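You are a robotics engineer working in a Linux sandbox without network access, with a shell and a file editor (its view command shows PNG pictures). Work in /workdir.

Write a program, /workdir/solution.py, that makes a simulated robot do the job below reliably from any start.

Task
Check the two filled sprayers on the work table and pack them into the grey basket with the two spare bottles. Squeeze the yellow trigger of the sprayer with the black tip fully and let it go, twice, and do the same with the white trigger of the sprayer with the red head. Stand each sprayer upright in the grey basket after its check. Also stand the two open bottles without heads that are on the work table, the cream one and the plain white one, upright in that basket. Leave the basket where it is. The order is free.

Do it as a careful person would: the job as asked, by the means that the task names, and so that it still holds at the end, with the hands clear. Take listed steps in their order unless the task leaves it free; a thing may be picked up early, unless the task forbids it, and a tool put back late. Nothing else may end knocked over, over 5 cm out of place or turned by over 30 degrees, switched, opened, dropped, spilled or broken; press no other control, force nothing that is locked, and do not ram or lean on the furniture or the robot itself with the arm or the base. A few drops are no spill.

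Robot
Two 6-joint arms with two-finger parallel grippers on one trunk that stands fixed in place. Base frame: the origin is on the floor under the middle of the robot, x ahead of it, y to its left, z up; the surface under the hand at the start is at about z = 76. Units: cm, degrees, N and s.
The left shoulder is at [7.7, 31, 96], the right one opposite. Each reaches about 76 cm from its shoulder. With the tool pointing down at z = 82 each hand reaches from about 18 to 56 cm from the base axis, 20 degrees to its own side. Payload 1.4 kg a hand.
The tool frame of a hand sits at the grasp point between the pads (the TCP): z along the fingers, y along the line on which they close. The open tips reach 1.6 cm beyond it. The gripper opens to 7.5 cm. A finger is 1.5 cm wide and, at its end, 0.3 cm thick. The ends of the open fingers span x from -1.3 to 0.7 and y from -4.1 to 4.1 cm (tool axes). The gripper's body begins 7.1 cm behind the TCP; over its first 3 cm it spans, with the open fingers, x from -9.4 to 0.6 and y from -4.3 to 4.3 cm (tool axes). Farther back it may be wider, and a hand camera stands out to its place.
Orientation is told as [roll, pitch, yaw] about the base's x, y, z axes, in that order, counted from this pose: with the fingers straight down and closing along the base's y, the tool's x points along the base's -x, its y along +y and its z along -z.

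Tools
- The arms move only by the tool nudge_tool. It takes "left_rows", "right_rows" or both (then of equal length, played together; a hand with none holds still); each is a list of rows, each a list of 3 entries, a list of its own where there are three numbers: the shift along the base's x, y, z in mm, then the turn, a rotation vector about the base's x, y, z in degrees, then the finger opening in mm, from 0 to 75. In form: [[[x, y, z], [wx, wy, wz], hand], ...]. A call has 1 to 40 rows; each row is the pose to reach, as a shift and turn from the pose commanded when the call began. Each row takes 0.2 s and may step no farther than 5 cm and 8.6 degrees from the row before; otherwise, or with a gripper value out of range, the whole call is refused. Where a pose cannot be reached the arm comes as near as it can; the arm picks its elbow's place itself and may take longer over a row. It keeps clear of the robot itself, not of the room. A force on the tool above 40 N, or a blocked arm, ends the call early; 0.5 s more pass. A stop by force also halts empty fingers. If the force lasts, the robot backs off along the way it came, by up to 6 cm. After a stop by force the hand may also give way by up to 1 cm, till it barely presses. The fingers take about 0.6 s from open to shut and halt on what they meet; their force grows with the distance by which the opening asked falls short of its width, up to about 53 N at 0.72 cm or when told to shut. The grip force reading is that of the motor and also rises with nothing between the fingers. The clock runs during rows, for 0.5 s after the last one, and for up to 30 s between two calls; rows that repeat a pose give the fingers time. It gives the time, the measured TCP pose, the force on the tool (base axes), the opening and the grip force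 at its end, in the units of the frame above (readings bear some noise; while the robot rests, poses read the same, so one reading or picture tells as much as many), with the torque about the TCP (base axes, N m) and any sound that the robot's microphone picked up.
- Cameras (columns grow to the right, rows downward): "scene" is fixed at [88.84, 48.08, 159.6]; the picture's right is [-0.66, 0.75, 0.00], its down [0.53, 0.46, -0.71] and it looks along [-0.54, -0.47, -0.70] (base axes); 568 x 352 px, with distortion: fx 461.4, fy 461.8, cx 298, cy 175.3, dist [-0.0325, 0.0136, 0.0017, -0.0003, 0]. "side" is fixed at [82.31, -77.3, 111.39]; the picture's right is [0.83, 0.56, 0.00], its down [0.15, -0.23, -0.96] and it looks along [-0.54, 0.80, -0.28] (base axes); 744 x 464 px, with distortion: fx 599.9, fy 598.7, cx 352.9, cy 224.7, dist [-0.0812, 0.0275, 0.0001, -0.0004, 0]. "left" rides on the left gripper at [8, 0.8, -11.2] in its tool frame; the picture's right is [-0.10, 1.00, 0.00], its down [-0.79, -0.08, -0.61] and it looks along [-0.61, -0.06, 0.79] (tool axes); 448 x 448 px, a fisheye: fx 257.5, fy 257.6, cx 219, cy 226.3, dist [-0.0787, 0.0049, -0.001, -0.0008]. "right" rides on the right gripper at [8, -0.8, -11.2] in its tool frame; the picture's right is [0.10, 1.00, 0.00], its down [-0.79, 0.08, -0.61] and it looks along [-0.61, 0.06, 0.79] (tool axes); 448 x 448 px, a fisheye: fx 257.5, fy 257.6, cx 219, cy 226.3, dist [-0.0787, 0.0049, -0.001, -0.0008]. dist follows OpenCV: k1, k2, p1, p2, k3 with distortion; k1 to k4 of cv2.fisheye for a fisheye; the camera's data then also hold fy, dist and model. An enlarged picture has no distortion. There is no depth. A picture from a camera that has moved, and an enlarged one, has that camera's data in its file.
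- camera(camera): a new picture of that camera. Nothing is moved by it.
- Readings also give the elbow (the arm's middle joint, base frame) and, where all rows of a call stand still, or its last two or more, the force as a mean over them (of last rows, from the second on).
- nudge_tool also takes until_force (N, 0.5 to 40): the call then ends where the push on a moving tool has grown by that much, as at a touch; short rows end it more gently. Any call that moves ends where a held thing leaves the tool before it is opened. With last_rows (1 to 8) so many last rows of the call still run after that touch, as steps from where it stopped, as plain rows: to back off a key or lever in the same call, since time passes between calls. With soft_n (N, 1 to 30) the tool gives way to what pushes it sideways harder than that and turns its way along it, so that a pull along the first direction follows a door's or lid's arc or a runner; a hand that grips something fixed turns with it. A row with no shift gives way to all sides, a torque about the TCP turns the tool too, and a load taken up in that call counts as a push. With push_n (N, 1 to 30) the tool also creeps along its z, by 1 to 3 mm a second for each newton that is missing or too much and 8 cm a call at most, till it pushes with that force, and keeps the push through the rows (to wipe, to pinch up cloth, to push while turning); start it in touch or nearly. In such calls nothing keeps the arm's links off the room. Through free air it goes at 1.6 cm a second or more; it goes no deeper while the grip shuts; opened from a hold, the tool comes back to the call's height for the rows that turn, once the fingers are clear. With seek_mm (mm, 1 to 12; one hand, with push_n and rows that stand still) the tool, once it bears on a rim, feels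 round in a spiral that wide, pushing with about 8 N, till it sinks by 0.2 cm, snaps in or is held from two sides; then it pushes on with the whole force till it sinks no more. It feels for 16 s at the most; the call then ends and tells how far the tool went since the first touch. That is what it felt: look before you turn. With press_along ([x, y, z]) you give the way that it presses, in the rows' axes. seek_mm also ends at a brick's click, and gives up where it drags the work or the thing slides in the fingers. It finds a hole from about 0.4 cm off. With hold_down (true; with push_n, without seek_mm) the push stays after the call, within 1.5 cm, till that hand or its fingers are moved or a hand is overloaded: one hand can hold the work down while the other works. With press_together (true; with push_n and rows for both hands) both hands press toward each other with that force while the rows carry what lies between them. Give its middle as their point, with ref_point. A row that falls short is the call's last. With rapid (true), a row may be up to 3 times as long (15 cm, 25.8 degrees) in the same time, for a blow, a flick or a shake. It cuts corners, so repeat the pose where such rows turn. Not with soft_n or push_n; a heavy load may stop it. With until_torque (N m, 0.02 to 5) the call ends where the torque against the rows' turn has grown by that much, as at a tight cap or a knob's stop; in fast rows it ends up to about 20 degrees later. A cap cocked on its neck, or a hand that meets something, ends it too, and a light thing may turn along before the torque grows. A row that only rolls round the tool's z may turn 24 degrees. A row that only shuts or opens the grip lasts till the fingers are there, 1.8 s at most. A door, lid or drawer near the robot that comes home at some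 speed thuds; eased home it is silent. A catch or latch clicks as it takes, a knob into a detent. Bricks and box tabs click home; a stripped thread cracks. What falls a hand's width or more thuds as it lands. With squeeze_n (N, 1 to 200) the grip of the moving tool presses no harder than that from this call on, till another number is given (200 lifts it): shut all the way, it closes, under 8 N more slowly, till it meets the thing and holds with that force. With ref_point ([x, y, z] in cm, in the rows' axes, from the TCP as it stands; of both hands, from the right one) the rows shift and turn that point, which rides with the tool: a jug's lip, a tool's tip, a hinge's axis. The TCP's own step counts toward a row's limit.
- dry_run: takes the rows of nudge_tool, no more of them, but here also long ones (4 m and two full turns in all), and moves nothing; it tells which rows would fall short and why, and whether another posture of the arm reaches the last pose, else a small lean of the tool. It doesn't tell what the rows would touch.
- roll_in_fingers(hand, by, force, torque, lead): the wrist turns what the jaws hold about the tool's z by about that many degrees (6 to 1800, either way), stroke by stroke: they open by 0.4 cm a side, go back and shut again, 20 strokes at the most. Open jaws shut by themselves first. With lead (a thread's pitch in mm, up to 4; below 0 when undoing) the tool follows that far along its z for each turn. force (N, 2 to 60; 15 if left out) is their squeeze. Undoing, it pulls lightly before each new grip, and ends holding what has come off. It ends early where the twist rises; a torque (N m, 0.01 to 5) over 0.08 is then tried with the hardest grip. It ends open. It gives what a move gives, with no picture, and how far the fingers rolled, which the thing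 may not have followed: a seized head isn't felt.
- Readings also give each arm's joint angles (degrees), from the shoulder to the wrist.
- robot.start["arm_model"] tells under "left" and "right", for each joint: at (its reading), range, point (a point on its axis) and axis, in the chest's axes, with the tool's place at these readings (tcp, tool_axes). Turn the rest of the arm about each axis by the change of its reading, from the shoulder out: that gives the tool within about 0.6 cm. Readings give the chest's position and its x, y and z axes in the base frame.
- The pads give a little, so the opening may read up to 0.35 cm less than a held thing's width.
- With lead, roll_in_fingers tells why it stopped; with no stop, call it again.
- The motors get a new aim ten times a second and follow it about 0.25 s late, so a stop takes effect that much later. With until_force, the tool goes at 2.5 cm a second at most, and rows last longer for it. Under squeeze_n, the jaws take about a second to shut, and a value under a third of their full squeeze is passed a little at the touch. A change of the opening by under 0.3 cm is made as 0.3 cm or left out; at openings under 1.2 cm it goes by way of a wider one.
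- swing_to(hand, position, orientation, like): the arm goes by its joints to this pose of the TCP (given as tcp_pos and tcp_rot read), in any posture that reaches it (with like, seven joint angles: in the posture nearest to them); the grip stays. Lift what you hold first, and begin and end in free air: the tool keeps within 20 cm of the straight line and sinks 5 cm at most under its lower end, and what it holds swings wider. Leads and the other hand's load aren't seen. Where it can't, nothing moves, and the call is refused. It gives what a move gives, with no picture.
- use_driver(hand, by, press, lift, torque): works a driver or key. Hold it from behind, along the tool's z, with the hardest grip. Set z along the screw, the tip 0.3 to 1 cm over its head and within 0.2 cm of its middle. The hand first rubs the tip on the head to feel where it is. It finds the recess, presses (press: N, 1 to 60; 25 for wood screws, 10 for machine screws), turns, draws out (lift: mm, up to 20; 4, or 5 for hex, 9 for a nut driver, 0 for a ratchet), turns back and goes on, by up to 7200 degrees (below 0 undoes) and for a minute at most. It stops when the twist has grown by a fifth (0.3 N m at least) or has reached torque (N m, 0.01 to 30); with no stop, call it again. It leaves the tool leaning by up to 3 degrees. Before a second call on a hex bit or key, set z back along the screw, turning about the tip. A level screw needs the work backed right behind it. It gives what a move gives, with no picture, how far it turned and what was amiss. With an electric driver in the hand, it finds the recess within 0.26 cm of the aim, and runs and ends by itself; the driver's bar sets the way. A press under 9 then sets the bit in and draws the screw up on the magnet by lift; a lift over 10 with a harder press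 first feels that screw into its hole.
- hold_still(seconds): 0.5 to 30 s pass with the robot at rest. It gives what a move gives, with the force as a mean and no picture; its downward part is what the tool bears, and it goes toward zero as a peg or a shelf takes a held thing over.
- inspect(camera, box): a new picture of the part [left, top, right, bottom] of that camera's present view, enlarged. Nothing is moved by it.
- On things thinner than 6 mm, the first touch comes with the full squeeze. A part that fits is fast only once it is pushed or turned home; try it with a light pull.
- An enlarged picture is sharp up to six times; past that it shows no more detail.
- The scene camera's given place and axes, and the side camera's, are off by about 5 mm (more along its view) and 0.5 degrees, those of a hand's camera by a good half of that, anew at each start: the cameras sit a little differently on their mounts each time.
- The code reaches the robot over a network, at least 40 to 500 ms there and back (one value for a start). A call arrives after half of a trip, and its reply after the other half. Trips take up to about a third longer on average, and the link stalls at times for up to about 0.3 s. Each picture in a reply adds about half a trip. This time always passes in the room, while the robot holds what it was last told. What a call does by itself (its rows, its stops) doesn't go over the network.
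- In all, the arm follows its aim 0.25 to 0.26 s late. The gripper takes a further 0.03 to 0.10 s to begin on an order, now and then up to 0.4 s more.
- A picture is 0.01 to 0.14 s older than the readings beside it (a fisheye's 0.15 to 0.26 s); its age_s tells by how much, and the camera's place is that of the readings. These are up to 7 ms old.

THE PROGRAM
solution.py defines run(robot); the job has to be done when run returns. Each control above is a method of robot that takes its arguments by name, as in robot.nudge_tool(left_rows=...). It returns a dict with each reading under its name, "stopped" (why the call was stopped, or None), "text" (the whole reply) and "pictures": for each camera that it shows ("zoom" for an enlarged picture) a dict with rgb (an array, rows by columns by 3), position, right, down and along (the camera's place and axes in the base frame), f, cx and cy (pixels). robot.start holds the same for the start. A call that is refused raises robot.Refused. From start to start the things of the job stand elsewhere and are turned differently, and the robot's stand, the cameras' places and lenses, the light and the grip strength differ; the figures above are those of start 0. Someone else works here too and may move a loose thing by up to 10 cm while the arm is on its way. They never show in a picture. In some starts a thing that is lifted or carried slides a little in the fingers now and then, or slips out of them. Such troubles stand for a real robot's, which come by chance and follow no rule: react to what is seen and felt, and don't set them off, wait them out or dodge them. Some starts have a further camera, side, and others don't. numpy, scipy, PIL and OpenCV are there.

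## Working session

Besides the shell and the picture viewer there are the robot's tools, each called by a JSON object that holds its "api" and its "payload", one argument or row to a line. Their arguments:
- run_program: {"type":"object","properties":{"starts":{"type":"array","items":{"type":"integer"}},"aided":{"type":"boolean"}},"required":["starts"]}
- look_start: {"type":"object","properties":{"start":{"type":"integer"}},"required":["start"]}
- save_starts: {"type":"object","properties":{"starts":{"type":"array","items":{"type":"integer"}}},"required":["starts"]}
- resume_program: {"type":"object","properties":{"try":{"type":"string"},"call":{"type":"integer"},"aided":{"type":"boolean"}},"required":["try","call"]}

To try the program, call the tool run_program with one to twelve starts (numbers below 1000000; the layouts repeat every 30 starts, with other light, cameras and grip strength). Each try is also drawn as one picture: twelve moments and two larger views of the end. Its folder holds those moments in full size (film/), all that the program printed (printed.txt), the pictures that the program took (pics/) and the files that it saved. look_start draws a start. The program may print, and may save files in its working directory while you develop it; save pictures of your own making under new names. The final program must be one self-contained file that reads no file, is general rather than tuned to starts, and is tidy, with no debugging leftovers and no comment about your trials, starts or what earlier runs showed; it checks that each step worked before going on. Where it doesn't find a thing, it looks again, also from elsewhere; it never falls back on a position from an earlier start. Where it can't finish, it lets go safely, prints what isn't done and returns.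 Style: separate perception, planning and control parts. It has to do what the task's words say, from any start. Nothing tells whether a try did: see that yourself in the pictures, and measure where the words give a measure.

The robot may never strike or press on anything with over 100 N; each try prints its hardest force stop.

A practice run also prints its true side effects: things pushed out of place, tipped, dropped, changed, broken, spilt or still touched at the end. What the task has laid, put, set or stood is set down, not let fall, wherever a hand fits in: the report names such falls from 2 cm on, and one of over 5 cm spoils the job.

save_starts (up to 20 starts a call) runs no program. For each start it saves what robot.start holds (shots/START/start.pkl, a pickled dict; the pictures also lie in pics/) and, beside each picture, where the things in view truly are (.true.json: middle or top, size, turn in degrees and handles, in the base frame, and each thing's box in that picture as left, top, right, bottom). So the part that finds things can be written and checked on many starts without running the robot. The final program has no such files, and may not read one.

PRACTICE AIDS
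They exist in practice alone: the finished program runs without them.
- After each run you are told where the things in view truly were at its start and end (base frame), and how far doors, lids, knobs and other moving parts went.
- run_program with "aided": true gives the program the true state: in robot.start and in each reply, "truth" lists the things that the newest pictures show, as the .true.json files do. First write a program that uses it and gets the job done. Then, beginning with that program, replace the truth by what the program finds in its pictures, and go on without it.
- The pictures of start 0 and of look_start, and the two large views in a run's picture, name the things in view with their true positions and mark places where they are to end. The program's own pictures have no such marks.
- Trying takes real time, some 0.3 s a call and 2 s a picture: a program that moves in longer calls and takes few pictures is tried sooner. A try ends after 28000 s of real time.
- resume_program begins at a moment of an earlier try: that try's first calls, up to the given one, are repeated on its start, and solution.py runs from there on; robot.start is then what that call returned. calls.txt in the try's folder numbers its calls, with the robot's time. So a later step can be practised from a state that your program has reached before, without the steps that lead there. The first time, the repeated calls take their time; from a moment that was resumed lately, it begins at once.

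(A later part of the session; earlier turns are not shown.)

{"api": "run_program", "payload": {
  "starts": [51010,51012,51021,51002,52025,52029,52039,52045,52049,52022],
  "aided": true
}}

```text
start 51010: the program ran to its end; ended at 558 s after 323 calls; force stops 0; side effects: none; picture: runs/036_start51010/film.png
truly, at the start (base frame, cm): black-tipped spray head trigger middle [32.0, 25.4, 92.4], turned to -0.0 degrees (shut 0.0, open 20.0); spray bottle middle [32.0, 22.0, 83.7], turned -90.0 degrees; grey basket top [43.7, -4.3, 76.3], turned 159.0 degrees; red spray head trigger middle [32.0, -35.5, 92.4], turned to -0.0 degrees (shut 0.0, open 20.0); spray bottle middle [32.0, -32.0, 83.7], turned 90.0 degrees; spray bottle middle [48.3, -43.1, 83.7], turned 177.0 degrees; spray bottle middle [60.9, 22.6, 83.7], turned -76.0 degrees; red spray head middle [32.0, -32.4, 86.8], turned 90.0 degrees; red spray head nozzle middle [32.0, -36.9, 96.3], turned to 90.0 degrees (shut 0.0, open 90.0); black-tipped spray head middle [32.0, 22.4, 86.8], turned -90.0 degrees; black-tipped spray head nozzle middle [32.0, 26.9, 96.3], turned to 90.0 degrees (shut 0.0, open 90.0); basket middle [43.7, -4.3, 81.3], turned 159.0 degrees
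truly, at the end (base frame, cm): black-tipped spray head trigger middle [31.8, -3.7, 92.7], turned to -0.0 degrees (shut 0.0, open 20.0); spray bottle middle [33.9, -6.4, 84.0], turned -52.0 degrees; grey basket top [43.7, -4.3, 76.3], turned 159.0 degrees; red spray head trigger middle [57.5, -1.3, 92.7], turned to -0.0 degrees (shut 0.0, open 20.0); spray bottle middle [54.5, -3.0, 84.0], turned -151.0 degrees; spray bottle middle [45.0, -9.8, 84.0], turned -137.0 degrees; spray bottle middle [43.0, 0.6, 84.0], turned -107.0 degrees; black-tipped spray head middle [33.7, -6.1, 87.1], turned -52.0 degrees; black-tipped spray head nozzle middle [30.9, -2.5, 96.6], turned to 90.0 degrees (shut 0.0, open 90.0); red spray head middle [54.8, -2.8, 87.1], turned -151.0 degrees; basket middle [43.7, -4.3, 81.3], turned 159.0 degrees
truly, parts that move: black-tipped spray head trigger turns from 0 (shut) to 20 (open) degrees: -0 at the start, -0 to 20 on the way, -0 at the end; red spray head trigger turns from 0 (shut) to 20 (open) degrees: -0 at the start, -0 to 20 on the way, -0 at the end; red spray head nozzle turns from 0 (shut) to 90 (open) degrees: 90 at the start, 90 to 90 on the way, 90 at the end; black-tipped spray head nozzle turns from 0 (shut) to 90 (open) degrees: 90 at the start, 90 to 90 on the way, 90 at the end
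Setback: the right arm stopped in row 5 (right hand): the held thing left the tool; the commanded pose is now the measured one.
The job is done.

start 51012: the program ran to its end; ended at 358 s after 245 calls; force stops 0; side effects: none; picture: runs/036_start51012/film.png
truly, at the start (base frame, cm): black-tipped spray head trigger middle [42.0, 30.4, 92.4], turned to -0.0 degrees (shut 0.0, open 20.0); spray bottle middle [42.0, 27.0, 83.7], turned -90.0 degrees; grey basket top [56.8, -2.7, 76.3], turned -88.0 degrees; red spray head trigger middle [42.0, -30.5, 92.4], turned to -0.0 degrees (shut 0.0, open 20.0); spray bottle middle [42.0, -27.0, 83.7], turned 90.0 degrees; spray bottle middle [58.0, -32.4, 83.7], turned -177.0 degrees; spray bottle middle [61.2, 24.5, 83.7], turned -169.0 degrees; red spray head middle [42.0, -27.4, 86.8], turned 90.0 degrees; black-tipped spray head middle [42.0, 27.4, 86.8], turned -90.0 degrees; red spray head nozzle middle [42.0, -31.9, 96.3], turned to 90.0 degrees (shut 0.0, open 90.0); black-tipped spray head nozzle middle [42.0, 31.9, 96.3], turned to 90.0 degrees (shut 0.0, open 90.0); basket middle [56.8, -2.7, 81.3], turned -88.0 degrees
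truly, at the end (base frame, cm): black-tipped spray head trigger middle [65.7, -9.8, 92.7], turned to -0.0 degrees (shut 0.0, open 20.0); spray bottle middle [62.4, -10.8, 84.0], turned -162.0 degrees; grey basket top [56.8, -2.7, 76.3], turned -88.0 degrees; red spray head trigger middle [55.2, -8.5, 92.7], turned to -0.0 degrees (shut 0.0, open 20.0); spray bottle middle [52.5, -6.3, 84.0], turned 141.0 degrees; spray bottle middle [61.9, 0.6, 84.0], turned -176.0 degrees; spray bottle middle [52.0, 5.9, 84.0], turned 169.0 degrees; red spray head nozzle middle [56.3, -9.4, 96.6], turned to 90.0 degrees (shut 0.0, open 90.0); red spray head middle [52.8, -6.5, 87.1], turned 141.0 degrees; black-tipped spray head middle [62.7, -10.7, 87.1], turned -162.0 degrees
truly, parts that move: black-tipped spray head trigger turns from 0 (shut) to 20 (open) degrees: -0 at the start, -0 to 20 on the way, -0 at the end; red spray head trigger turns from 0 (shut) to 20 (open) degrees: -0 at the start, -0 to 20 on the way, -0 at the end; red spray head nozzle turns from 0 (shut) to 90 (open) degrees: 90 at the start, 90 to 90 on the way, 90 at the end; black-tipped spray head nozzle turns from 0 (shut) to 90 (open) degrees: 90 at the start, 90 to 90 on the way, 90 at the end
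The job is done.

start 51021: the program ran to its end; ended at 533 s after 343 calls; force stops 0; side effects: none; picture: runs/036_start51021/film.png
truly, at the start (base frame, cm): black-tipped spray head trigger middle [42.0, 35.4, 92.4], turned to -0.0 degrees (shut 0.0, open 20.0); spray bottle middle [42.0, 32.0, 83.7], turned -90.0 degrees; grey basket top [61.9, 9.0, 76.3], turned 167.0 degrees; red spray head trigger middle [42.0, -25.5, 92.4], turned to -0.0 degrees (shut 0.0, open 20.0); spray bottle middle [42.0, -22.0, 83.7], turned 90.0 degrees; spray bottle middle [67.8, -21.5, 83.7], turned -2.0 degrees; spray bottle middle [64.8, 41.0, 83.7], turned 94.0 degrees; black-tipped spray head nozzle middle [42.0, 36.9, 96.3], turned to 90.0 degrees (shut 0.0, open 90.0); red spray head middle [42.0, -22.4, 86.8], turned 90.0 degrees; black-tipped spray head middle [42.0, 32.4, 86.8], turned -90.0 degrees; red spray head nozzle middle [42.0, -26.9, 96.3], turned to 90.0 degrees (shut 0.0, open 90.0); basket middle [61.9, 9.0, 81.3], turned 167.0 degrees
truly, at the end (base frame, cm): black-tipped spray head trigger middle [63.8, 13.1, 92.7], turned to -0.0 degrees (shut 0.0, open 20.0); spray bottle middle [60.5, 14.1, 84.0], turned 163.0 degrees; grey basket top [61.9, 9.0, 76.3], turned 167.0 degrees; red spray head trigger middle [75.3, 9.9, 92.7], turned to -0.0 degrees (shut 0.0, open 20.0); spray bottle middle [71.9, 10.8, 84.0], turned 164.0 degrees; spray bottle middle [52.3, 6.5, 84.0], turned 30.0 degrees; spray bottle middle [64.0, 3.5, 84.0], turned 74.0 degrees; black-tipped spray head middle [60.8, 14.0, 87.1], turned 163.0 degrees; black-tipped spray head nozzle middle [65.1, 12.7, 96.6], turned to 90.0 degrees (shut 0.0,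 open 90.0)
truly, parts that move: black-tipped spray head trigger turns from 0 (shut) to 20 (open) degrees: -0 at the start, -0 to 20 on the way, -0 at the end; red spray head trigger turns from 0 (shut) to 20 (open) degrees: -0 at the start, -0 to 20 on the way, -0 at the end; black-tipped spray head nozzle turns from 0 (shut) to 90 (open) degrees: 90 at the start, 90 to 90 on the way, 90 at the end; red spray head nozzle turns from 0 (shut) to 90 (open) degrees: 90 at the start, 90 to 90 on the way, 90 at the end; seedling turns from -85 (shut) to 85 (open) degrees: 0 at the start, 0 to 0 on the way, 0 at the end
Setback: the sprayer with the black tip has slid in the fingers.
Setback: the sprayer with the black tip has slid in the fingers.
The job is done.

start 51002: the program ran to its end; ended at 428 s after 296 calls; force stops 0; side effects: none; picture: runs/036_start51002/film.png
truly, at the start (base frame, cm): black-tipped spray head trigger middle [32.0, 35.4, 92.4], turned to -0.0 degrees (shut 0.0, open 20.0); spray bottle middle [32.0, 32.0, 83.7], turned -90.0 degrees; grey basket top [35.4, 1.8, 76.3], turned 83.0 degrees; red spray head trigger middle [32.0, -25.5, 92.4], turned to -0.0 degrees (shut 0.0, open 20.0); spray bottle middle [32.0, -22.0, 83.7], turned 90.0 degrees; spray bottle middle [49.1, -23.4, 83.7], turned -5.0 degrees; spray bottle middle [52.9, 40.5, 83.7], turned 109.0 degrees; black-tipped spray head middle [32.0, 32.4, 86.8], turned -90.0 degrees; black-tipped spray head nozzle middle [32.0, 36.9, 96.3], turned to 90.0 degrees (shut 0.0, open 90.0); red spray head middle [32.0, -22.4, 86.8], turned 90.0 degrees; basket middle [35.4, 1.8, 81.3], turned 83.0 degrees; red spray head nozzle middle [32.0, -26.9,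 96.3], turned to 90.0 degrees (shut 0.0, open 90.0)
truly, at the end (base frame, cm): black-tipped spray head trigger middle [34.4, 9.1, 92.7], turned to -0.0 degrees (shut 0.0, open 20.0); spray bottle middle [31.6, 11.1, 84.0], turned 144.0 degrees; grey basket top [35.4, 1.8, 76.3], turned 83.0 degrees; red spray head trigger middle [42.0, -10.6, 92.7], turned to -0.0 degrees (shut 0.0, open 20.0); spray bottle middle [39.7, -8.1, 84.0], turned 132.0 degrees; spray bottle middle [30.6, -0.3, 84.0], turned 37.0 degrees; spray bottle middle [40.8, 3.8, 84.0], turned 75.0 degrees; black-tipped spray head middle [31.9, 10.9, 87.1], turned 144.0 degrees; black-tipped spray head nozzle middle [35.5, 8.3, 96.6], turned to 90.0 degrees (shut 0.0, open 90.0); red spray head nozzle middle [42.9, -11.7, 96.6], turned to 90.0 degrees (shut 0.0, open 90.0); red spray head middle [39.9, -8.4, 87.1], turned 132.0 degrees; basket middle [35.4, 1.8, 81.3], turned 83.0 degrees
truly, parts that move: black-tipped spray head trigger turns from 0 (shut) to 20 (open) degrees: -0 at the start, -0 to 20 on the way, -0 at the end; red spray head trigger turns from 0 (shut) to 20 (open) degrees: -0 at the start, -0 to 20 on the way, -0 at the end; black-tipped spray head nozzle turns from 0 (shut) to 90 (open) degrees: 90 at the start, 90 to 90 on the way, 90 at the end; red spray head nozzle turns from 0 (shut) to 90 (open) degrees: 90 at the start, 90 to 90 on the way, 90 at the end; seedling turns from -85 (shut) to 85 (open) degrees: 0 at the start, 0 to 0 on the way, 0 at the end; seedling turns from -85 (shut) to 85 (open) degrees: 0 at the start, 0 to 0 on the way, 0 at the end; seedling turns from -85 (shut) to 85 (open) degrees: 0 at the start, 0 to 0 on the way, 0 at the end; seedling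 turns from -85 (shut) to 85 (open) degrees: 0 at the start, 0 to 0 on the way, 0 at the end
The job is done.

start 52025: the program ran to its end; ended at 507 s after 308 calls; force stops 0; side effects: none; picture: runs/036_start52025/film.png
truly, at the start (base frame, cm): black-tipped spray head trigger middle [32.0, 25.4, 92.4], turned to -0.0 degrees (shut 0.0, open 20.0); spray bottle middle [32.0, 22.0, 83.7], turned -90.0 degrees; grey basket top [44.2, -4.3, 76.3], turned -80.0 degrees; red spray head trigger middle [32.0, -35.5, 92.4], turned to -0.0 degrees (shut 0.0, open 20.0); spray bottle middle [32.0, -32.0, 83.7], turned 90.0 degrees; spray bottle middle [45.2, -29.9, 83.7], turned 89.0 degrees; spray bottle middle [50.4, 33.7, 83.7], turned -91.0 degrees; black-tipped spray head nozzle middle [32.0, 26.9, 96.3], turned to 90.0 degrees (shut 0.0, open 90.0); red spray head middle [32.0, -32.4, 86.8], turned 90.0 degrees; red spray head nozzle middle [32.0, -36.9, 96.3], turned to 90.0 degrees (shut 0.0, open 90.0); black-tipped spray head middle [32.0, 22.4, 86.8], turned -90.0 degrees; basket middle [44.2, -4.3, 81.3], turned -80.0 degrees; sponge middle [55.0, 55.0, 77.6]
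truly, at the end (base frame, cm): black-tipped spray head trigger middle [37.0, -0.2, 92.7], turned to -0.0 degrees (shut 0.0, open 20.0); spray bottle middle [39.4, -2.6, 84.0], turned -45.0 degrees; grey basket top [44.2, -4.3, 76.3], turned -80.0 degrees; red spray head trigger middle [52.5, -4.6, 92.7], turned to -0.0 degrees (shut 0.0, open 20.0); spray bottle middle [49.5, -6.3, 84.0], turned -152.0 degrees; spray bottle middle [41.4, -13.8, 84.0], turned 115.0 degrees; spray bottle middle [47.7, 5.1, 84.0], turned -125.0 degrees; black-tipped spray head nozzle middle [36.0, 0.8, 96.6], turned to 90.0 degrees (shut 0.0, open 90.0); black-tipped spray head middle [39.1, -2.4, 87.1], turned -45.0 degrees; red spray head middle [49.8, -6.1, 87.1], turned -152.0 degrees; red spray head nozzle middle [53.7, -4.0, 96.6], turned to 90.0 degrees (shut 0.0, open 90.0); basket middle [44.2, -4.3, 81.3], turned -80.0 degrees
truly, parts that move: black-tipped spray head trigger turns from 0 (shut) to 20 (open) degrees: -0 at the start, -0 to 20 on the way, -0 at the end; red spray head trigger turns from 0 (shut) to 20 (open) degrees: -0 at the start, -0 to 20 on the way, -0 at the end; black-tipped spray head nozzle turns from 0 (shut) to 90 (open) degrees: 90 at the start, 90 to 90 on the way, 90 at the end; red spray head nozzle turns from 0 (shut) to 90 (open) degrees: 90 at the start, 90 to 90 on the way, 90 at the end; seedling turns from -85 (shut) to 85 (open) degrees: 0 at the start, 0 to 0 on the way, 0 at the end; seedling turns from -85 (shut) to 85 (open) degrees: 0 at the start, 0 to 0 on the way, 0 at the end; seedling turns from -85 (shut) to 85 (open) degrees: 0 at the start, 0 to 0 on the way, 0 at the end; seedling turns from -85 (shut) to 85 (open) degrees: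 0 at the start, 0 to 0 on the way, 0 at the end
The job is done.

start 52029: the program ran to its end; ended at 456 s after 295 calls; force stops 0; side effects: none; picture: runs/036_start52029/film.png
truly, at the start (base frame, cm): black-tipped spray head trigger middle [32.0, 25.4, 92.4], turned to -0.0 degrees (shut 0.0, open 20.0); spray bottle middle [32.0, 22.0, 83.7], turned -90.0 degrees; grey basket top [37.8, -0.9, 76.3], turned 177.0 degrees; red spray head trigger middle [32.0, -35.5, 92.4], turned to -0.0 degrees (shut 0.0, open 20.0); spray bottle middle [32.0, -32.0, 83.7], turned 90.0 degrees; spray bottle middle [45.4, -37.9, 83.7], turned -91.0 degrees; spray bottle middle [57.4, 21.6, 83.7], turned -107.0 degrees; red spray head middle [32.0, -32.4, 86.8], turned 90.0 degrees; black-tipped spray head middle [32.0, 22.4, 86.8], turned -90.0 degrees; black-tipped spray head nozzle middle [32.0, 26.9, 96.3], turned to 90.0 degrees (shut 0.0, open 90.0); red spray head nozzle middle [32.0, -36.9, 96.3], turned to 90.0 degrees (shut 0.0, open 90.0); basket middle [37.8, -0.9, 81.3], turned 177.0 degrees
truly, at the end (base frame, cm): black-tipped spray head trigger middle [27.3, 6.5, 92.7], turned to -0.0 degrees (shut 0.0, open 20.0); spray bottle middle [29.6, 3.9, 84.0], turned -47.0 degrees; grey basket top [37.8, -0.9, 76.3], turned 177.0 degrees; red spray head trigger middle [49.8, -4.3, 92.7], turned to -0.0 degrees (shut 0.0, open 20.0); spray bottle middle [46.8, -6.1, 84.0], turned -150.0 degrees; spray bottle middle [35.0, -5.1, 84.0], turned -39.0 degrees; spray bottle middle [41.5, 3.4, 84.0], turned -135.0 degrees; black-tipped spray head nozzle middle [26.3, 7.5, 96.6], turned to 90.0 degrees (shut 0.0, open 90.0); black-tipped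 spray head middle [29.4, 4.2, 87.1], turned -47.0 degrees; red spray head middle [47.1, -5.9, 87.1], turned -150.0 degrees; red spray head nozzle middle [51.0, -3.6, 96.6], turned to 90.0 degrees (shut 0.0, open 90.0); basket middle [37.8, -0.9, 81.3], turned 177.0 degrees
truly, parts that move: black-tipped spray head trigger turns from 0 (shut) to 20 (open) degrees: -0 at the start, -0 to 20 on the way, -0 at the end; red spray head trigger turns from 0 (shut) to 20 (open) degrees: -0 at the start, -0 to 20 on the way, -0 at the end; black-tipped spray head nozzle turns from 0 (shut) to 90 (open) degrees: 90 at the start, 90 to 90 on the way, 90 at the end; red spray head nozzle turns from 0 (shut) to 90 (open) degrees: 90 at the start, 90 to 90 on the way, 90 at the end
The job is done.

start 52039: the program ran to its end; ended at 445 s after 312 calls; force stops 0; side effects: none; picture: runs/036_start52039/film.png
truly, at the start (base frame, cm): black-tipped spray head trigger middle [32.0, 30.4, 92.4], turned to -0.0 degrees (shut 0.0, open 20.0); spray bottle middle [32.0, 27.0, 83.7], turned -90.0 degrees; grey basket top [52.5, -6.5, 76.3], turned -85.0 degrees; red spray head trigger middle [32.0, -30.5, 92.4], turned to -0.0 degrees (shut 0.0, open 20.0); spray bottle middle [32.0, -27.0, 83.7], turned 90.0 degrees; spray bottle middle [49.0, -32.7, 83.7], turned 177.0 degrees; spray bottle middle [57.7, 26.2, 83.7], turned -81.0 degrees; red spray head middle [32.0, -27.4, 86.8], turned 90.0 degrees; red spray head nozzle middle [32.0, -31.9, 96.3], turned to 90.0 degrees (shut 0.0, open 90.0); black-tipped spray head middle [32.0, 27.4, 86.8], turned -90.0 degrees; black-tipped spray head nozzle middle [32.0, 31.9, 96.3], turned to 90.0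 degrees (shut 0.0, open 90.0); basket middle [52.5, -6.5, 81.3], turned -85.0 degrees
truly, at the end (base frame, cm): black-tipped spray head trigger middle [44.1, 3.8, 92.7], turned to -0.0 degrees (shut 0.0, open 20.0); spray bottle middle [47.0, 1.8, 84.0], turned -35.0 degrees; grey basket top [52.5, -6.5, 76.3], turned -85.0 degrees; red spray head trigger middle [62.4, -14.2, 92.7], turned to -0.0 degrees (shut 0.0, open 20.0); spray bottle middle [59.0, -15.1, 84.0], turned -165.0 degrees; spray bottle middle [48.1, -9.7, 84.0], turned -153.0 degrees; spray bottle middle [57.4, -3.1, 84.0], turned -79.0 degrees; black-tipped spray head nozzle middle [43.0, 4.6, 96.6], turned to 90.0 degrees (shut 0.0, open 90.0); black-tipped spray head middle [46.7, 2.0, 87.1], turned -35.0 degrees; red spray head middle [59.4, -15.0, 87.1], turned -165.0 degrees; red spray head nozzle middle [63.7, -13.8, 96.6], turned to 90.0 degrees (shut 0.0, open 90.0)
truly, parts that move: black-tipped spray head trigger turns from 0 (shut) to 20 (open) degrees: -0 at the start, -0 to 20 on the way, -0 at the end; red spray head trigger turns from 0 (shut) to 20 (open) degrees: -0 at the start, -0 to 20 on the way, -0 at the end; red spray head nozzle turns from 0 (shut) to 90 (open) degrees: 90 at the start, 90 to 90 on the way, 90 at the end; black-tipped spray head nozzle turns from 0 (shut) to 90 (open) degrees: 90 at the start, 90 to 90 on the way, 90 at the end
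The job is done.

start 52045: the program ran to its end; ended at 555 s after 359 calls; force stops 0; side effects: none; picture: runs/036_start52045/film.png
truly, at the start (base frame, cm): black-tipped spray head trigger middle [32.0, 30.4, 92.4], turned to -0.0 degrees (shut 0.0, open 20.0); spray bottle middle [32.0, 27.0, 83.7], turned -90.0 degrees; grey basket top [39.7, -0.7, 76.3], turned 30.0 degrees; red spray head trigger middle [32.0, -30.5, 92.4], turned to -0.0 degrees (shut 0.0, open 20.0); spray bottle middle [32.0, -27.0, 83.7], turned 90.0 degrees; spray bottle middle [49.5, -37.2, 83.7], turned 88.0 degrees; spray bottle middle [57.9, 33.4, 83.7], turned 79.0 degrees; red spray head middle [32.0, -27.4, 86.8], turned 90.0 degrees; black-tipped spray head middle [32.0, 27.4, 86.8], turned -90.0 degrees; red spray head nozzle middle [32.0, -31.9, 96.3], turned to 90.0 degrees (shut 0.0, open 90.0); black-tipped spray head nozzle middle [32.0, 31.9, 96.3], turned to 90.0 degrees (shut 0.0, open 90.0); basket middle [39.7, -0.7, 81.3], turned 30.0 degrees
truly, at the end (base frame, cm): black-tipped spray head trigger middle [32.3, 3.9, 92.7], turned to -0.0 degrees (shut 0.0, open 20.0); spray bottle middle [34.8, 1.5, 84.0], turned -45.0 degrees; grey basket top [39.7, -0.7, 76.3], turned 30.0 degrees; red spray head trigger middle [47.5, -6.0, 92.7], turned to -0.0 degrees (shut 0.0, open 20.0); spray bottle middle [44.9, -3.8, 84.0], turned 139.0 degrees; spray bottle middle [34.9, -9.1, 84.0], turned 132.0 degrees; spray bottle middle [45.3, 7.6, 84.0], turned 39.0 degrees; black-tipped spray head nozzle middle [31.3, 4.9, 96.6], turned to 90.0 degrees (shut 0.0, open 90.0); black-tipped spray head middle [34.5, 1.7, 87.1], turned -45.0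 degrees; red spray head nozzle middle [48.5, -7.0, 96.6], turned to 90.0 degrees (shut 0.0, open 90.0); red spray head middle [45.1, -4.0, 87.1], turned 139.0 degrees; basket middle [39.7, -0.7, 81.3], turned 30.0 degrees
truly, parts that move: black-tipped spray head trigger turns from 0 (shut) to 20 (open) degrees: -0 at the start, -0 to 20 on the way, -0 at the end; red spray head trigger turns from 0 (shut) to 20 (open) degrees: -0 at the start, -0 to 20 on the way, -0 at the end; red spray head nozzle turns from 0 (shut) to 90 (open) degrees: 90 at the start, 90 to 90 on the way, 90 at the end; black-tipped spray head nozzle turns from 0 (shut) to 90 (open) degrees: 90 at the start, 90 to 90 on the way, 90 at the end; seedling turns from -85 (shut) to 85 (open) degrees: 0 at the start, 0 to 0 on the way, 0 at the end; seedling turns from -85 (shut) to 85 (open) degrees: 0 at the start, 0 to 0 on the way, 0 at the end; seedling turns from -85 (shut) to 85 (open) degrees: 0 at the start, 0 to 0 on the way, 0 at the end
Setback: the trigger of the sprayer with the black tip did not go all the way in.
The job is done.

start 52049: the program ran to its end; ended at 489 s after 317 calls; force stops 0; side effects: none; picture: runs/036_start52049/film.png
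truly, at the start (base frame, cm): black-tipped spray head trigger middle [32.0, 30.4, 92.4], turned to -0.0 degrees (shut 0.0, open 20.0); spray bottle middle [32.0, 27.0, 83.7], turned -90.0 degrees; grey basket top [46.8, 2.0, 76.3], turned -2.0 degrees; red spray head trigger middle [32.0, -30.5, 92.4], turned to -0.0 degrees (shut 0.0, open 20.0); spray bottle middle [32.0, -27.0, 83.7], turned 90.0 degrees; spray bottle middle [58.0, -26.6, 83.7], turned 2.0 degrees; spray bottle middle [55.1, 39.1, 83.7], turned 178.0 degrees; black-tipped spray head middle [32.0, 27.4, 86.8], turned -90.0 degrees; red spray head middle [32.0, -27.4, 86.8], turned 90.0 degrees; black-tipped spray head nozzle middle [32.0, 31.9, 96.3], turned to 90.0 degrees (shut 0.0, open 90.0); red spray head nozzle middle [32.0, -31.9, 96.3], turned to 90.0 degrees (shut 0.0, open 90.0); basket middle [46.8, 2.0, 81.3], turned -2.0 degrees
truly, at the end (base frame, cm): black-tipped spray head trigger middle [47.2, 8.2, 92.7], turned to -0.0 degrees (shut 0.0, open 20.0); spray bottle middle [50.2, 6.6, 84.0], turned -28.0 degrees; grey basket top [46.8, 2.0, 76.3], turned -2.0 degrees; red spray head trigger middle [41.4, 4.7, 92.7], turned to -0.0 degrees (shut 0.0, open 20.0); spray bottle middle [38.6, 6.7, 84.0], turned 145.0 degrees; spray bottle middle [55.9, -2.7, 84.0], turned 56.0 degrees; spray bottle middle [44.0, -2.9, 84.0], turned 127.0 degrees; black-tipped spray head nozzle middle [45.9, 8.9, 96.6], turned to 90.0 degrees (shut 0.0, open 90.0); red spray head middle [38.9, 6.5, 87.1], turned 145.0 degrees; red spray head nozzle middle [42.6, 3.9, 96.6], turned to 90.0 degrees (shut 0.0, open 90.0); black-tipped spray head middle [49.9, 6.8, 87.1], turned -28.0 degrees
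truly, parts that move: black-tipped spray head trigger turns from 0 (shut) to 20 (open) degrees: -0 at the start, -0 to 20 on the way, -0 at the end; red spray head trigger turns from 0 (shut) to 20 (open) degrees: -0 at the start, -0 to 20 on the way, -0 at the end; black-tipped spray head nozzle turns from 0 (shut) to 90 (open) degrees: 90 at the start, 90 to 90 on the way, 90 at the end; red spray head nozzle turns from 0 (shut) to 90 (open) degrees: 90 at the start, 90 to 90 on the way, 90 at the end; seedling turns from -85 (shut) to 85 (open) degrees: 0 at the start, 0 to 0 on the way, 0 at the end; seedling turns from -85 (shut) to 85 (open) degrees: 0 at the start, 0 to 0 on the way, 0 at the end; seedling turns from -85 (shut) to 85 (open) degrees: 0 at the start, 0 to 0 on the way, 0 at the end; seedling turns from -85 (shut) to 85 (open) degrees: 0 at the start, 0 to 0 on the way, 0 at the end
The job is done.

start 52022: the program ran to its end; ended at 657 s after 476 calls; force stops 0; side effects: none; picture: runs/036_start52022/film.png
truly, at the start (base frame, cm): black-tipped spray head trigger middle [32.0, 35.4, 92.4], turned to -0.0 degrees (shut 0.0, open 20.0); spray bottle middle [32.0, 32.0, 83.7], turned -90.0 degrees; grey basket top [35.4, 1.8, 76.3], turned 83.0 degrees; red spray head trigger middle [32.0, -25.5, 92.4], turned to -0.0 degrees (shut 0.0, open 20.0); spray bottle middle [32.0, -22.0, 83.7], turned 90.0 degrees; spray bottle middle [49.1, -23.4, 83.7], turned -5.0 degrees; spray bottle middle [52.9, 40.5, 83.7], turned 109.0 degrees; black-tipped spray head middle [32.0, 32.4, 86.8], turned -90.0 degrees; red spray head middle [32.0, -22.4, 86.8], turned 90.0 degrees; black-tipped spray head nozzle middle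 [32.0, 36.9, 96.3], turned to 90.0 degrees (shut 0.0, open 90.0); red spray head nozzle middle [32.0, -26.9, 96.3], turned to 90.0 degrees (shut 0.0, open 90.0); basket middle [35.4, 1.8, 81.3], turned 83.0 degrees
truly, at the end (base frame, cm): black-tipped spray head trigger middle [34.5, 4.3, 92.7], turned to -0.0 degrees (shut 0.0, open 20.0); spray bottle middle [31.1, 5.2, 84.0], turned 165.0 degrees; grey basket top [35.4, 1.8, 76.3], turned 83.0 degrees; red spray head trigger middle [39.5, 7.9, 92.7], turned to -0.0 degrees (shut 0.0, open 20.0); spray bottle middle [41.8, 10.5, 84.0], turned 47.0 degrees; spray bottle middle [30.2, -6.0, 84.0], turned 31.0 degrees; spray bottle middle [40.1, -2.3, 84.0], turned 69.0 degrees; red spray head nozzle middle [38.5, 6.9, 96.6], turned to 90.0 degrees (shut 0.0, open 90.0); red spray head middle [41.5, 10.2, 87.1], turned 48.0 degrees; black-tipped spray head middle [31.5, 5.1, 87.1], turned 165.0 degrees; black-tipped spray head nozzle middle [35.8, 3.9, 96.6], turned to 90.0 degrees (shut 0.0, open 90.0); basket middle [35.4, 1.8, 81.3], turned 83.0 degrees
truly, parts that move: black-tipped spray head trigger turns from 0 (shut) to 20 (open) degrees: -0 at the start, -0 to 20 on the way, -0 at the end; red spray head trigger turns from 0 (shut) to 20 (open) degrees: -0 at the start, -0 to 20 on the way, -0 at the end; black-tipped spray head nozzle turns from 0 (shut) to 90 (open) degrees: 90 at the start, 90 to 90 on the way, 90 at the end; red spray head nozzle turns from 0 (shut) to 90 (open) degrees: 90 at the start, 90 to 90 on the way, 90 at the end; seedling turns from -85 (shut) to 85 (open) degrees: 0 at the start, 0 to 0 on the way, 0 at the end; seedling turns from -85 (shut) to 85 (open) degrees: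 0 at the start, 0 to 0 on the way, 0 at the end; seedling turns from -85 (shut) to 85 (open) degrees: 0 at the start, 0 to 0 on the way, 0 at the end; seedling turns from -85 (shut) to 85 (open) degrees: 0 at the start, 0 to 0 on the way, 0 at the end
Setback: the trigger of the sprayer with the red head did not go all the way in.
Setback: the trigger of the sprayer with the red head did not go all the way in.
Setback: the sprayer with the red head has slid in the fingers.
Setback: the sprayer with the black tip has slid in the fingers.
The job is done.
```

```bash
cd /workdir; ls runs | tail -15; python3 sm.py runs/036_start52045 runs/036_start52022 | head -150
```

```text
034_start51021
034_start51022
034_start51024
034_start51028
035_start51010
036_start51002
036_start51010
036_start51012
036_start51021
036_start52022
036_start52025
036_start52029
036_start52039
036_start52045
036_start52049
== runs/036_start52045
PICK red right 1.4 p5 g1.83
CHECK red right 1.7 sq4.75/20.0/49.2/1 sq4.75/20.0/49.9/1
PICK second left 1.9 p35 g3.29
PICK red left 1.6 p60 g1.85 !! ['left hand out of reach, approached as far as the arm can: row 5 (row 5: the arm would
PICK first right 1.9 p35 g3.42
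PICK black left 0.6 p5n g1.82
CHECK black left 1.4 sq5.54/12.0/49.4/1
Setback: the trigger of the sprayer with the black tip did not go all the way in.
PICK black left 1.4 p30n g1.83
CHECK black left 1.7 sq4.77/20.0/49.2/1 sq4.76/20.0/48.9/1
PICK black left 1.6 p40n g1.83
The job is done.
== runs/036_start52022
PICK black left 1.3 p25 003:tip e1.0 004:tip e1.0 g1.82
CHECK black left 1.4 013:tip e1.0 t0/1 sq4.77/20.0/54.0/1 sq4.77/20.0/53.0/1
PICK red right 1.2 p20n g1.81
CHECK red right 1.5 sq5.79/8.0/53.4/0
Setback: the trigger of the sprayer with the red head did not go all the way in.
PICK second left 1.8 p35 g3.52
CHECK red right 0.8 sq5.62/12.0/53.3/1
Setback: the trigger of the sprayer with the red head did not go all the way in.
PICK red right 1.1 p30n unsettled0.37 g1.83
Setback: the sprayer with the red head has slid in the fingers.
 !! ['right hand out of reach, approached as far as the arm can: row 2 (row 2: joint 4 at i
PICK red right 0.8 p20n g1.85
CHECK red right 1.1 063:head e0.8 t0/6 sq4.89/22.0/54.2/1 065:head e0.6 t0/6 sq4.94/18.0/53.6/1
PICK black left 1.6 p25 g1.82
Setback: the sprayer with the black tip has slid in the fingers.
 071:tip e1.0 t0/0 !! ['left hand out of reach, approached as far as the arm can: row 3 (row 3: joint 4 at it
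PICK red right 1.6 p45n g1.83 !! ["right hand out of reach, approached as far as the arm can: row 1 (row 1: the arm can'
PICK first right 1.9 p35 g3.55
PICK black left 1.1 p25 g1.85
The job is done.
```

```bash
cd /workdir; wc -l src/*.py; cat src/p4_control.py
```

```text
  122 src/p0_head.py
  256 src/p1_shapes.py
  157 src/p1b_arm.py
  434 src/p2_perception.py
  205 src/p2b_scene.py
  492 src/p3_planning.py
  375 src/p4_control.py
 2041 total


# ---------------------------------------------------------------------------
# Control
# ---------------------------------------------------------------------------

ROUNDS = 14            # how often the work is taken up anew
STEPS = 12             # the most steps in a round
SQUEEZED_WIDTH = 4.7   # across the collar and a trigger that is fully in
EMPTY_WIDTH = 0.8      # fingers that are closer than this hold nothing
PULL = [6.8, 6.4, 6.0, 5.6, 5.2, 4.8, 4.4, 4.0, 3.6, 3.6]   # the openings of a squeeze
LET_GO = [4.4, 4.8, 5.2, 5.6, 6.0, 6.4, 6.8, 7.2, 7.5, 7.5, 7.5]


class Setback(Exception):
    """A step did not work out; the message tells how."""


class Slip(Setback):
    """What the fingers held gave way."""


class Driver:
    """Moves the arms and takes pictures, and keeps the scene up to date with both."""

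    def __init__(self, robot, scene):
        self.robot, self.scene = robot, scene
        self.opening = {name: FULL_WIDTH for name in HANDS}
        self.clicks = 0

    def play(self, arm, tools, openings=None, **options):
        """Send true tool poses as rows, counted from where the tool has got to."""
        if openings is None:
            openings = [self.opening[arm.name]] * len(tools)
        self.opening[arm.name] = openings[-1]
        now = arm.reading.T
        rows = [[(10 * (aim - now)[:3, 3]).tolist(), np.degrees(turn_between(now, aim)).tolist(),
                 float(10 * opening)]
                for aim, opening in zip(arm.readings_for(np.array(tools)), openings)]
        try:
            reply = self.robot.nudge_tool(**{arm.name + "_rows": rows}, **options)
        except self.robot.Refused as refusal:
            raise Setback(f"a move of the {arm.name} arm was refused: {refusal}") from refusal
        self.scene.note(reply)
        self.clicks += "click" in str(reply.get("heard"))
        DEV["calls"] += 1; arm.sag = getattr(arm, "sag", 0) + (now[:3, 3] + np.array(rows[-1][0]) / 10 - arm.reading.T[:3, 3])  # DEV
        self.last = reply  # DEV
        odd = [k + ": " + str(v) for k, v in reply.items() if "reach" in k or "sound" in k or "heard" in k]  # DEV
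        if odd: print("   !!", odd)  # DEV
        if reply["stopped"]:
            kind = Slip if "left the tool" in reply["stopped"] else Setback
            raise kind(f"the {arm.name} arm {reply['stopped']}")

    def follow(self, arm, path, step):
        """Go straight through the poses of path, by about step a row, easing in and out."""
        for goal in path:
            pieces = int(separation(arm.tool(), goal) / (22 * step)) + 1
            for end in between(arm.tool()[None], goal[None], np.arange(1, pieces + 1) / pieces)[0]:
                count = min(int(np.pi / 2 * separation(arm.tool(), end) / step) + 2, 39)
                shares = 0.5 - 0.5 * np.cos(np.pi * np.arange(1, count + 1) / count)
                self.play(arm, [*between(arm.tool()[None], end[None], shares)[0], end])
                if separation(arm.tool(), end) > 5.0:
                    raise Setback(f"the {arm.name} arm did not get where it was sent")

    def settle(self, arm, goal, tolerance):
        """Work the tool onto goal against the friction and sag of the joints."""
        trace = []  # DEV
        for _ in range(7):
            tool = arm.tool()
            aligned = np.degrees(np.linalg.norm(turn_between(tool, goal))) < 1.5
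            trace.append(f"{np.linalg.norm((tool - goal)[:3, 3]):.2f}" + "r" * (not aligned))  # DEV
            if aligned and np.linalg.norm((tool - goal)[:3, 3]) < tolerance:
                break
            self.follow(arm, [pose(tool[:3, :3], goal[:3, 3]) if aligned else goal], 1.0)
        print("   settle", *trace, "sag", np.round(arm.sag, 1))  # DEV

    def travel(self, arm, goal, short=0.0):
        """Go to goal by a clear way, or as far along it as leaves the distance short to go."""
        load = None if arm.load is None else load_balls(arm.load)
        path = route(Space(self.scene, arm, self.scene.layout()), arm.tool(), goal, load)
        if path is None:
            raise Setback(f"there is no clear way for the {arm.name} arm")
        self.follow(arm, cut_short([arm.tool(), *path], short), 1.6 if arm.load else 2.1)

    def rest(self, arm):
        if separation(arm.tool(), rest_pose(arm)) > 3.0:
            self.travel(arm, rest_pose(arm))

    def back_off(self, arm, distance=STANDOFF, rise=0.0):
        self.follow(arm, [raised(backed(arm.tool(), distance), rise)], 1.0)

    def grip(self, arm, opening, force=200):
        self.play(arm, [arm.tool()] * 4, [opening] * 4, squeeze_n=force)

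    def shoot(self, names):
        """New pictures from the named cameras."""
        shots = {name: self.robot.camera(camera=name)["pictures"][name] for name in names}
        dev_log(self, shots)  # DEV
        return self.scene.develop(shots)

    def look(self, arm, around=False, touched=None):
        """Update the scene from the hand's camera and, if around, from the fixed ones too."""
        fixed = [name for name in self.scene.cameras if name not in HANDS]
        pictures = self.shoot([arm.name] + (fixed if around else []))
        self.scene.update(pictures, touched)
        dev_draw(self, pictures)  # DEV
        return pictures


class Job:
    """The steps of the job. Each one raises a Setback if it does not work out."""

    def __init__(self, robot):
        self.scene = Scene(robot.start)
        self.driver = Driver(robot, self.scene)
        self.origin = None   # the pose from which the last bottle was picked up

    def rise(self):
        """Bring the hands from where they start to their resting poses."""
        for arm in self.scene.arms.values():
            above = pose(tool_axes(16, 0), np.r_[arm.tool()[:2, 3], 104.0])
            self.driver.follow(arm, [above, rest_pose(arm)], 2.1)

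    def survey(self):
        """Look with all cameras, and from further places for as long as something is missing."""
        scene, driver = self.scene, self.driver
        scene.survey(driver.shoot(scene.cameras))
        for arm in scene.arms.values():
            for viewpoint in viewpoints(arm):
                if len(scene.known()) < len(scene.things):
                    print("LOOK elsewhere", arm.name)  # DEV
                    driver.travel(arm, viewpoint)
                    scene.survey(driver.shoot(scene.cameras))
            driver.rest(arm)

    def approach(self, arm, bottle, grip, stops, tolerance):
        """Bring the open hand to grip, a pose in the bottle's frame.

        It looks on the way, and again at each of stops, which are distances short of the grip.
        """
        driver = self.driver
        driver.rest(self.scene.other(arm))
        expected = bottle.T
        driver.focus = self.scene.things.index(bottle)  # DEV

        def look(around):
            pictures = driver.look(arm, around)
            if not bottle.found or separation(bottle.T, expected) > 2.5:
                raise Setback(f"the {bottle.name} is not where it was")
            return pictures

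        for short in (12.0, 0.0):
            driver.travel(arm, backed(bottle.T @ grip, stops[0]), short)
            pictures = look(around=True)
        for stop in stops[1:] + (0, 0, 0):
            if quality(pictures[:1], bottle)[0] < 0.3:
                raise Setback(f"the hand's camera does not make out the {bottle.name}")
            goal = backed(bottle.T @ grip, stop)
            if np.linalg.norm((arm.tool() - goal)[:3, 3]) < 1.5 * tolerance:
                return
            driver.settle(arm, goal, tolerance)
            pictures = look(around=False)
        if np.linalg.norm((arm.tool() - bottle.T @ grip)[:3, 3]) > 3 * tolerance:
            raise Setback(f"the hand does not line up with the {bottle.name}")

    def stroke(self, arm, sprayer, entry, openings):
        """Move the fingers gently while the hand keeps the one behind the collar where it is."""
        travel = np.clip((6.3 - np.r_[openings[1:], openings[-1]]) / 2, 0, 0.8)
        try:
            self.driver.play(arm, [shifted(entry, -way * sprayer.T[:3, 0]) for way in travel],
                             openings, squeeze_n=35)
        except Slip:   # a trigger that yields feels like a load that leaves
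            self.driver.grip(arm, openings[-1], 35)

    def squeeze(self, arm, sprayer):
        """One squeeze of the trigger and its release, judged by sound, feel and sight."""
        driver, entry, clicks = self.driver, arm.tool(), self.driver.clicks
        self.stroke(arm, sprayer, entry, PULL)
        print("   stroke", arm.width, driver.last[arm.name + "_finger_force"])  # DEV
        driver.grip(arm, PULL[-1])
        sprayer.show_trigger(TRIGGER_TRAVEL)
        angle = trigger_angle(driver.look(arm, touched=sprayer)[0], sprayer)
        sprayer.show_trigger(0)
        print("   squeezed", arm.width, angle, driver.last[arm.name + "_finger_force"], driver.clicks - clicks)  # DEV
        full = sum([driver.clicks > clicks, abs(arm.width - SQUEEZED_WIDTH) < 0.2,
                    angle >= TRIGGER_TRAVEL - 2]) >= 2
        if full:
            sprayer.squeezes_due -= 1
        self.stroke(arm, sprayer, entry, LET_GO)
        angle = trigger_angle(driver.look(arm, around=True, touched=sprayer)[0], sprayer)
        print("   released", arm.width, angle)  # DEV
        if not full:
            raise Setback(f"the trigger of the {sprayer.name} did not go all the way in")
        if angle > 4:
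            raise Setback(f"the trigger of the {sprayer.name} has not come back")

    def check(self, move):
        """Squeeze a sprayer's trigger as often as is due."""
        _, arm, sprayer, grip = move
        print("CHECK", sprayer.name, arm.name, round(move.score, 1))  # DEV
        self.approach(arm, sprayer, grip, (4.0, 1.8), 0.15)
        while sprayer.squeezes_due:
            self.driver.settle(arm, sprayer.T @ grip, 0.25)
            self.squeeze(arm, sprayer)
        self.driver.settle(arm, sprayer.T @ grip, 0.3)
        self.driver.back_off(arm, 3.5)

    def pick(self, move):
        """Grip a bottle and lift it just clear of the table."""
        arm, bottle, driver = move.arm, move.bottle, self.driver
        print("PICK", bottle.name, arm.name, round(move.score, 1), "pitch", round(tilt_of(move.grip)), np.round(move.grip[:3, 3], 1))  # DEV
        bottle.T = move.start
        self.approach(arm, bottle, move.grip, (STANDOFF,), 0.3)
        driver.grip(arm, 0.0, 45 if bottle.has_head else 20)
        print("   gripped", arm.width, driver.last[arm.name + "_finger_force"])  # DEV
        if not EMPTY_WIDTH < arm.width < 4.3:
            raise Setback(f"the fingers did not close on the {bottle.name}")
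        self.origin = bottle.T
        hover = raised(arm.tool(), HOVER if upright(bottle.T) else SWING_UP)
        arm.take(bottle)
        driver.follow(arm, [hover], 0.6)
        driver.settle(arm, hover, 0.7)
        self.look_at_load(arm)
        if np.linalg.norm((inverse(bottle.T) - move.grip)[:3, 3]) > 1.2 and upright(self.origin):
            raise Slip(f"the {bottle.name} has slid in the fingers")

    def look_at_load(self, arm):
        """See how the load hangs now, and that it is still there."""
        pictures = self.driver.look(arm, True)  # DEV
        self.driver.look(arm, around=True)  # FINAL
        print("   load", arm.width, np.round(inverse(arm.load.T)[:3, 3], 2), round(tilt_of(arm.load.T)), "z", round(arm.load.position()[2], 2), "q", np.round(quality(pictures[:1], arm.load), 2))  # DEV
        if arm.width < EMPTY_WIDTH:
            raise Slip(f"the {arm.load.name} is no longer in the hand")

    def set_down(self, arm, target):
        """Lower the load onto target till it sinks no more, let go of it and see that it stands."""
        driver, bottle = self.driver, arm.load

        def tool_for(height):
            return raised(target, height) @ inverse(bottle.T)

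        def height():
            return bottle.position()[2] - target[2, 3]

        if height() > 1.0:
            driver.follow(arm, [tool_for(1.0)], 1.2)
            driver.settle(arm, tool_for(1.0), 0.3)
        for _ in range(6):
            before = height()
            driver.follow(arm, [tool_for(min(before, 0.4) - 0.8)], 0.5)
            print("   lower", round(before, 2), "->", round(height(), 2), np.round(arm.sag, 1))  # DEV
            if before < 0.5 and height() > before - 0.2:
                break
        self.look_at_load(arm)
        if height() > 1.2:
            raise Setback(f"the {bottle.name} does not come down")
        driver.play(arm, [arm.tool()] * 6, np.linspace(arm.width + 0.3, FULL_WIDTH, 6))
        arm.leave(target[2, 3])
        driver.back_off(arm, rise=1.0)
        pictures = driver.look(arm, around=True, touched=bottle)
        if not bottle.found or quality(pictures, bottle)[0] < 0.25:
            raise Setback(f"the {bottle.name} does not stand where it was set down")

    def stand(self, arm, target):
        """Carry the load to a target on the table and set it down there."""
        self.driver.travel(arm, raised(target, HOVER) @ inverse(arm.load.T))
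        self.look_at_load(arm)
        self.set_down(arm, target)

    def shift(self, move):
        """Stand a bottle anew close to where it is."""
        self.pick(move)
        self.stand(move.arm, move.target)

    def pack(self, move):
        """Stand a bottle in the basket. Its place is planned anew after each look."""
        arm, scene = move.arm, self.scene
        self.pick(move)
        target = move.target
        for _ in range(4):
            target = plan_place(scene, arm, target)
            if target is None:
                raise Setback(f"the {move.bottle.name} cannot be brought into the basket")
            above = raised(target, OVER_RIM) @ inverse(arm.load.T)
            if separation(arm.tool(), above) < 2.5:
                break
            self.driver.travel(arm, above)
            self.look_at_load(arm)
        print("PLACE", np.round(transform(inverse(scene.basket.T), target[:3, 3]), 1))  # DEV
        self.driver.settle(arm, above, 0.3)
        self.set_down(arm, target)

    def step(self):
        """Do the next thing that is due. False if there is none."""
        move = plan_next(self.scene) if self.scene.basket.found else None
        if move is None:
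            return False
        if isinstance(move, Squeeze):
            action, poses = self.check, [move.bottle.T]
        else:
            action, poses = self.pack if move.packs else self.shift, [move.start, move.target]
        try:
            action(move)
        except Setback:
            move.arm.mishaps.append(min((T @ move.grip for T in poses),
                                        key=lambda tool: separation(tool, move.arm.tool())))
            raise
        return True

    def put_back(self, arm):
        """Stand the load where it was taken from, or close by."""
        T = arm.load.world()
        if upright(T) and np.linalg.norm(T[:3, 3] - self.origin[:3, 3]) < 2 * HOVER:
            self.set_down(arm, on_table(*T[:2, 3], heading_of(T)))
        else:
            space = Space(self.scene, arm, self.scene.layout())
            middle = transform(self.origin, 4 * UP)
            self.stand(arm, plan_standing(space, arm.load, middle, inverse(arm.load.T))[1])

    def clear_hands(self):
        """Put down what is held, let go of everything and bring both hands to rest."""
        driver = self.driver
        for arm in self.scene.arms.values():
            if arm.load is not None:
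                driver.play(arm, [arm.tool()] * 3)
                if arm.width < EMPTY_WIDTH:
                    arm.leave(TABLE_Z)
                else:
                    self.put_back(arm)
            if arm.width < FULL_WIDTH - 0.3:
                driver.grip(arm, FULL_WIDTH)
            if Space(self.scene, arm, self.scene.layout()).margins(arm.tool()[None])[0] < 0.5:
                driver.back_off(arm)
            driver.rest(arm)

    def take_up(self):
        """Start afresh with clear hands and do what is due. True if there was nothing to do."""
        self.clear_hands()
        self.survey()
        steps = 0
        while steps < STEPS and self.step():
            steps += 1
        return steps == 0

    def work(self):
        """Go on until a fresh look with the hands at rest finds nothing more to do."""
        attempt(self.rise)
        if not any(attempt(self.take_up) for _ in range(ROUNDS)):
            attempt(self.clear_hands)

    def undone(self):
        scene = self.scene
        unchecked = [bottle for bottle in scene.bottles if bottle.squeezes_due]
        unpacked = [bottle for bottle in scene.bottles if bottle not in scene.packed()]
        return ([f"the {thing.name} was not found" for thing in scene.things if not thing.found]
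                + [f"the {bottle.name} is not checked" for bottle in unchecked]
                + [f"the {bottle.name} does not stand in the basket" for bottle in unpacked])


def attempt(action):
    """The result of action, or None if it met a setback or a reckoning had no result."""
    try:
        return action()
    except (Setback, ValueError, IndexError) as setback:
        if not isinstance(setback, Setback): import traceback; print("Setback ERROR", traceback.format_exc())  # DEV
        print(f"Setback: {setback}.")
        return None


def run(robot):
    job = Job(robot)
    dev_start(job)  # DEV
    job.work()
    undone = job.undone()
    print(f"Not done: {'; '.join(undone)}." if undone else "The job is done.")
```

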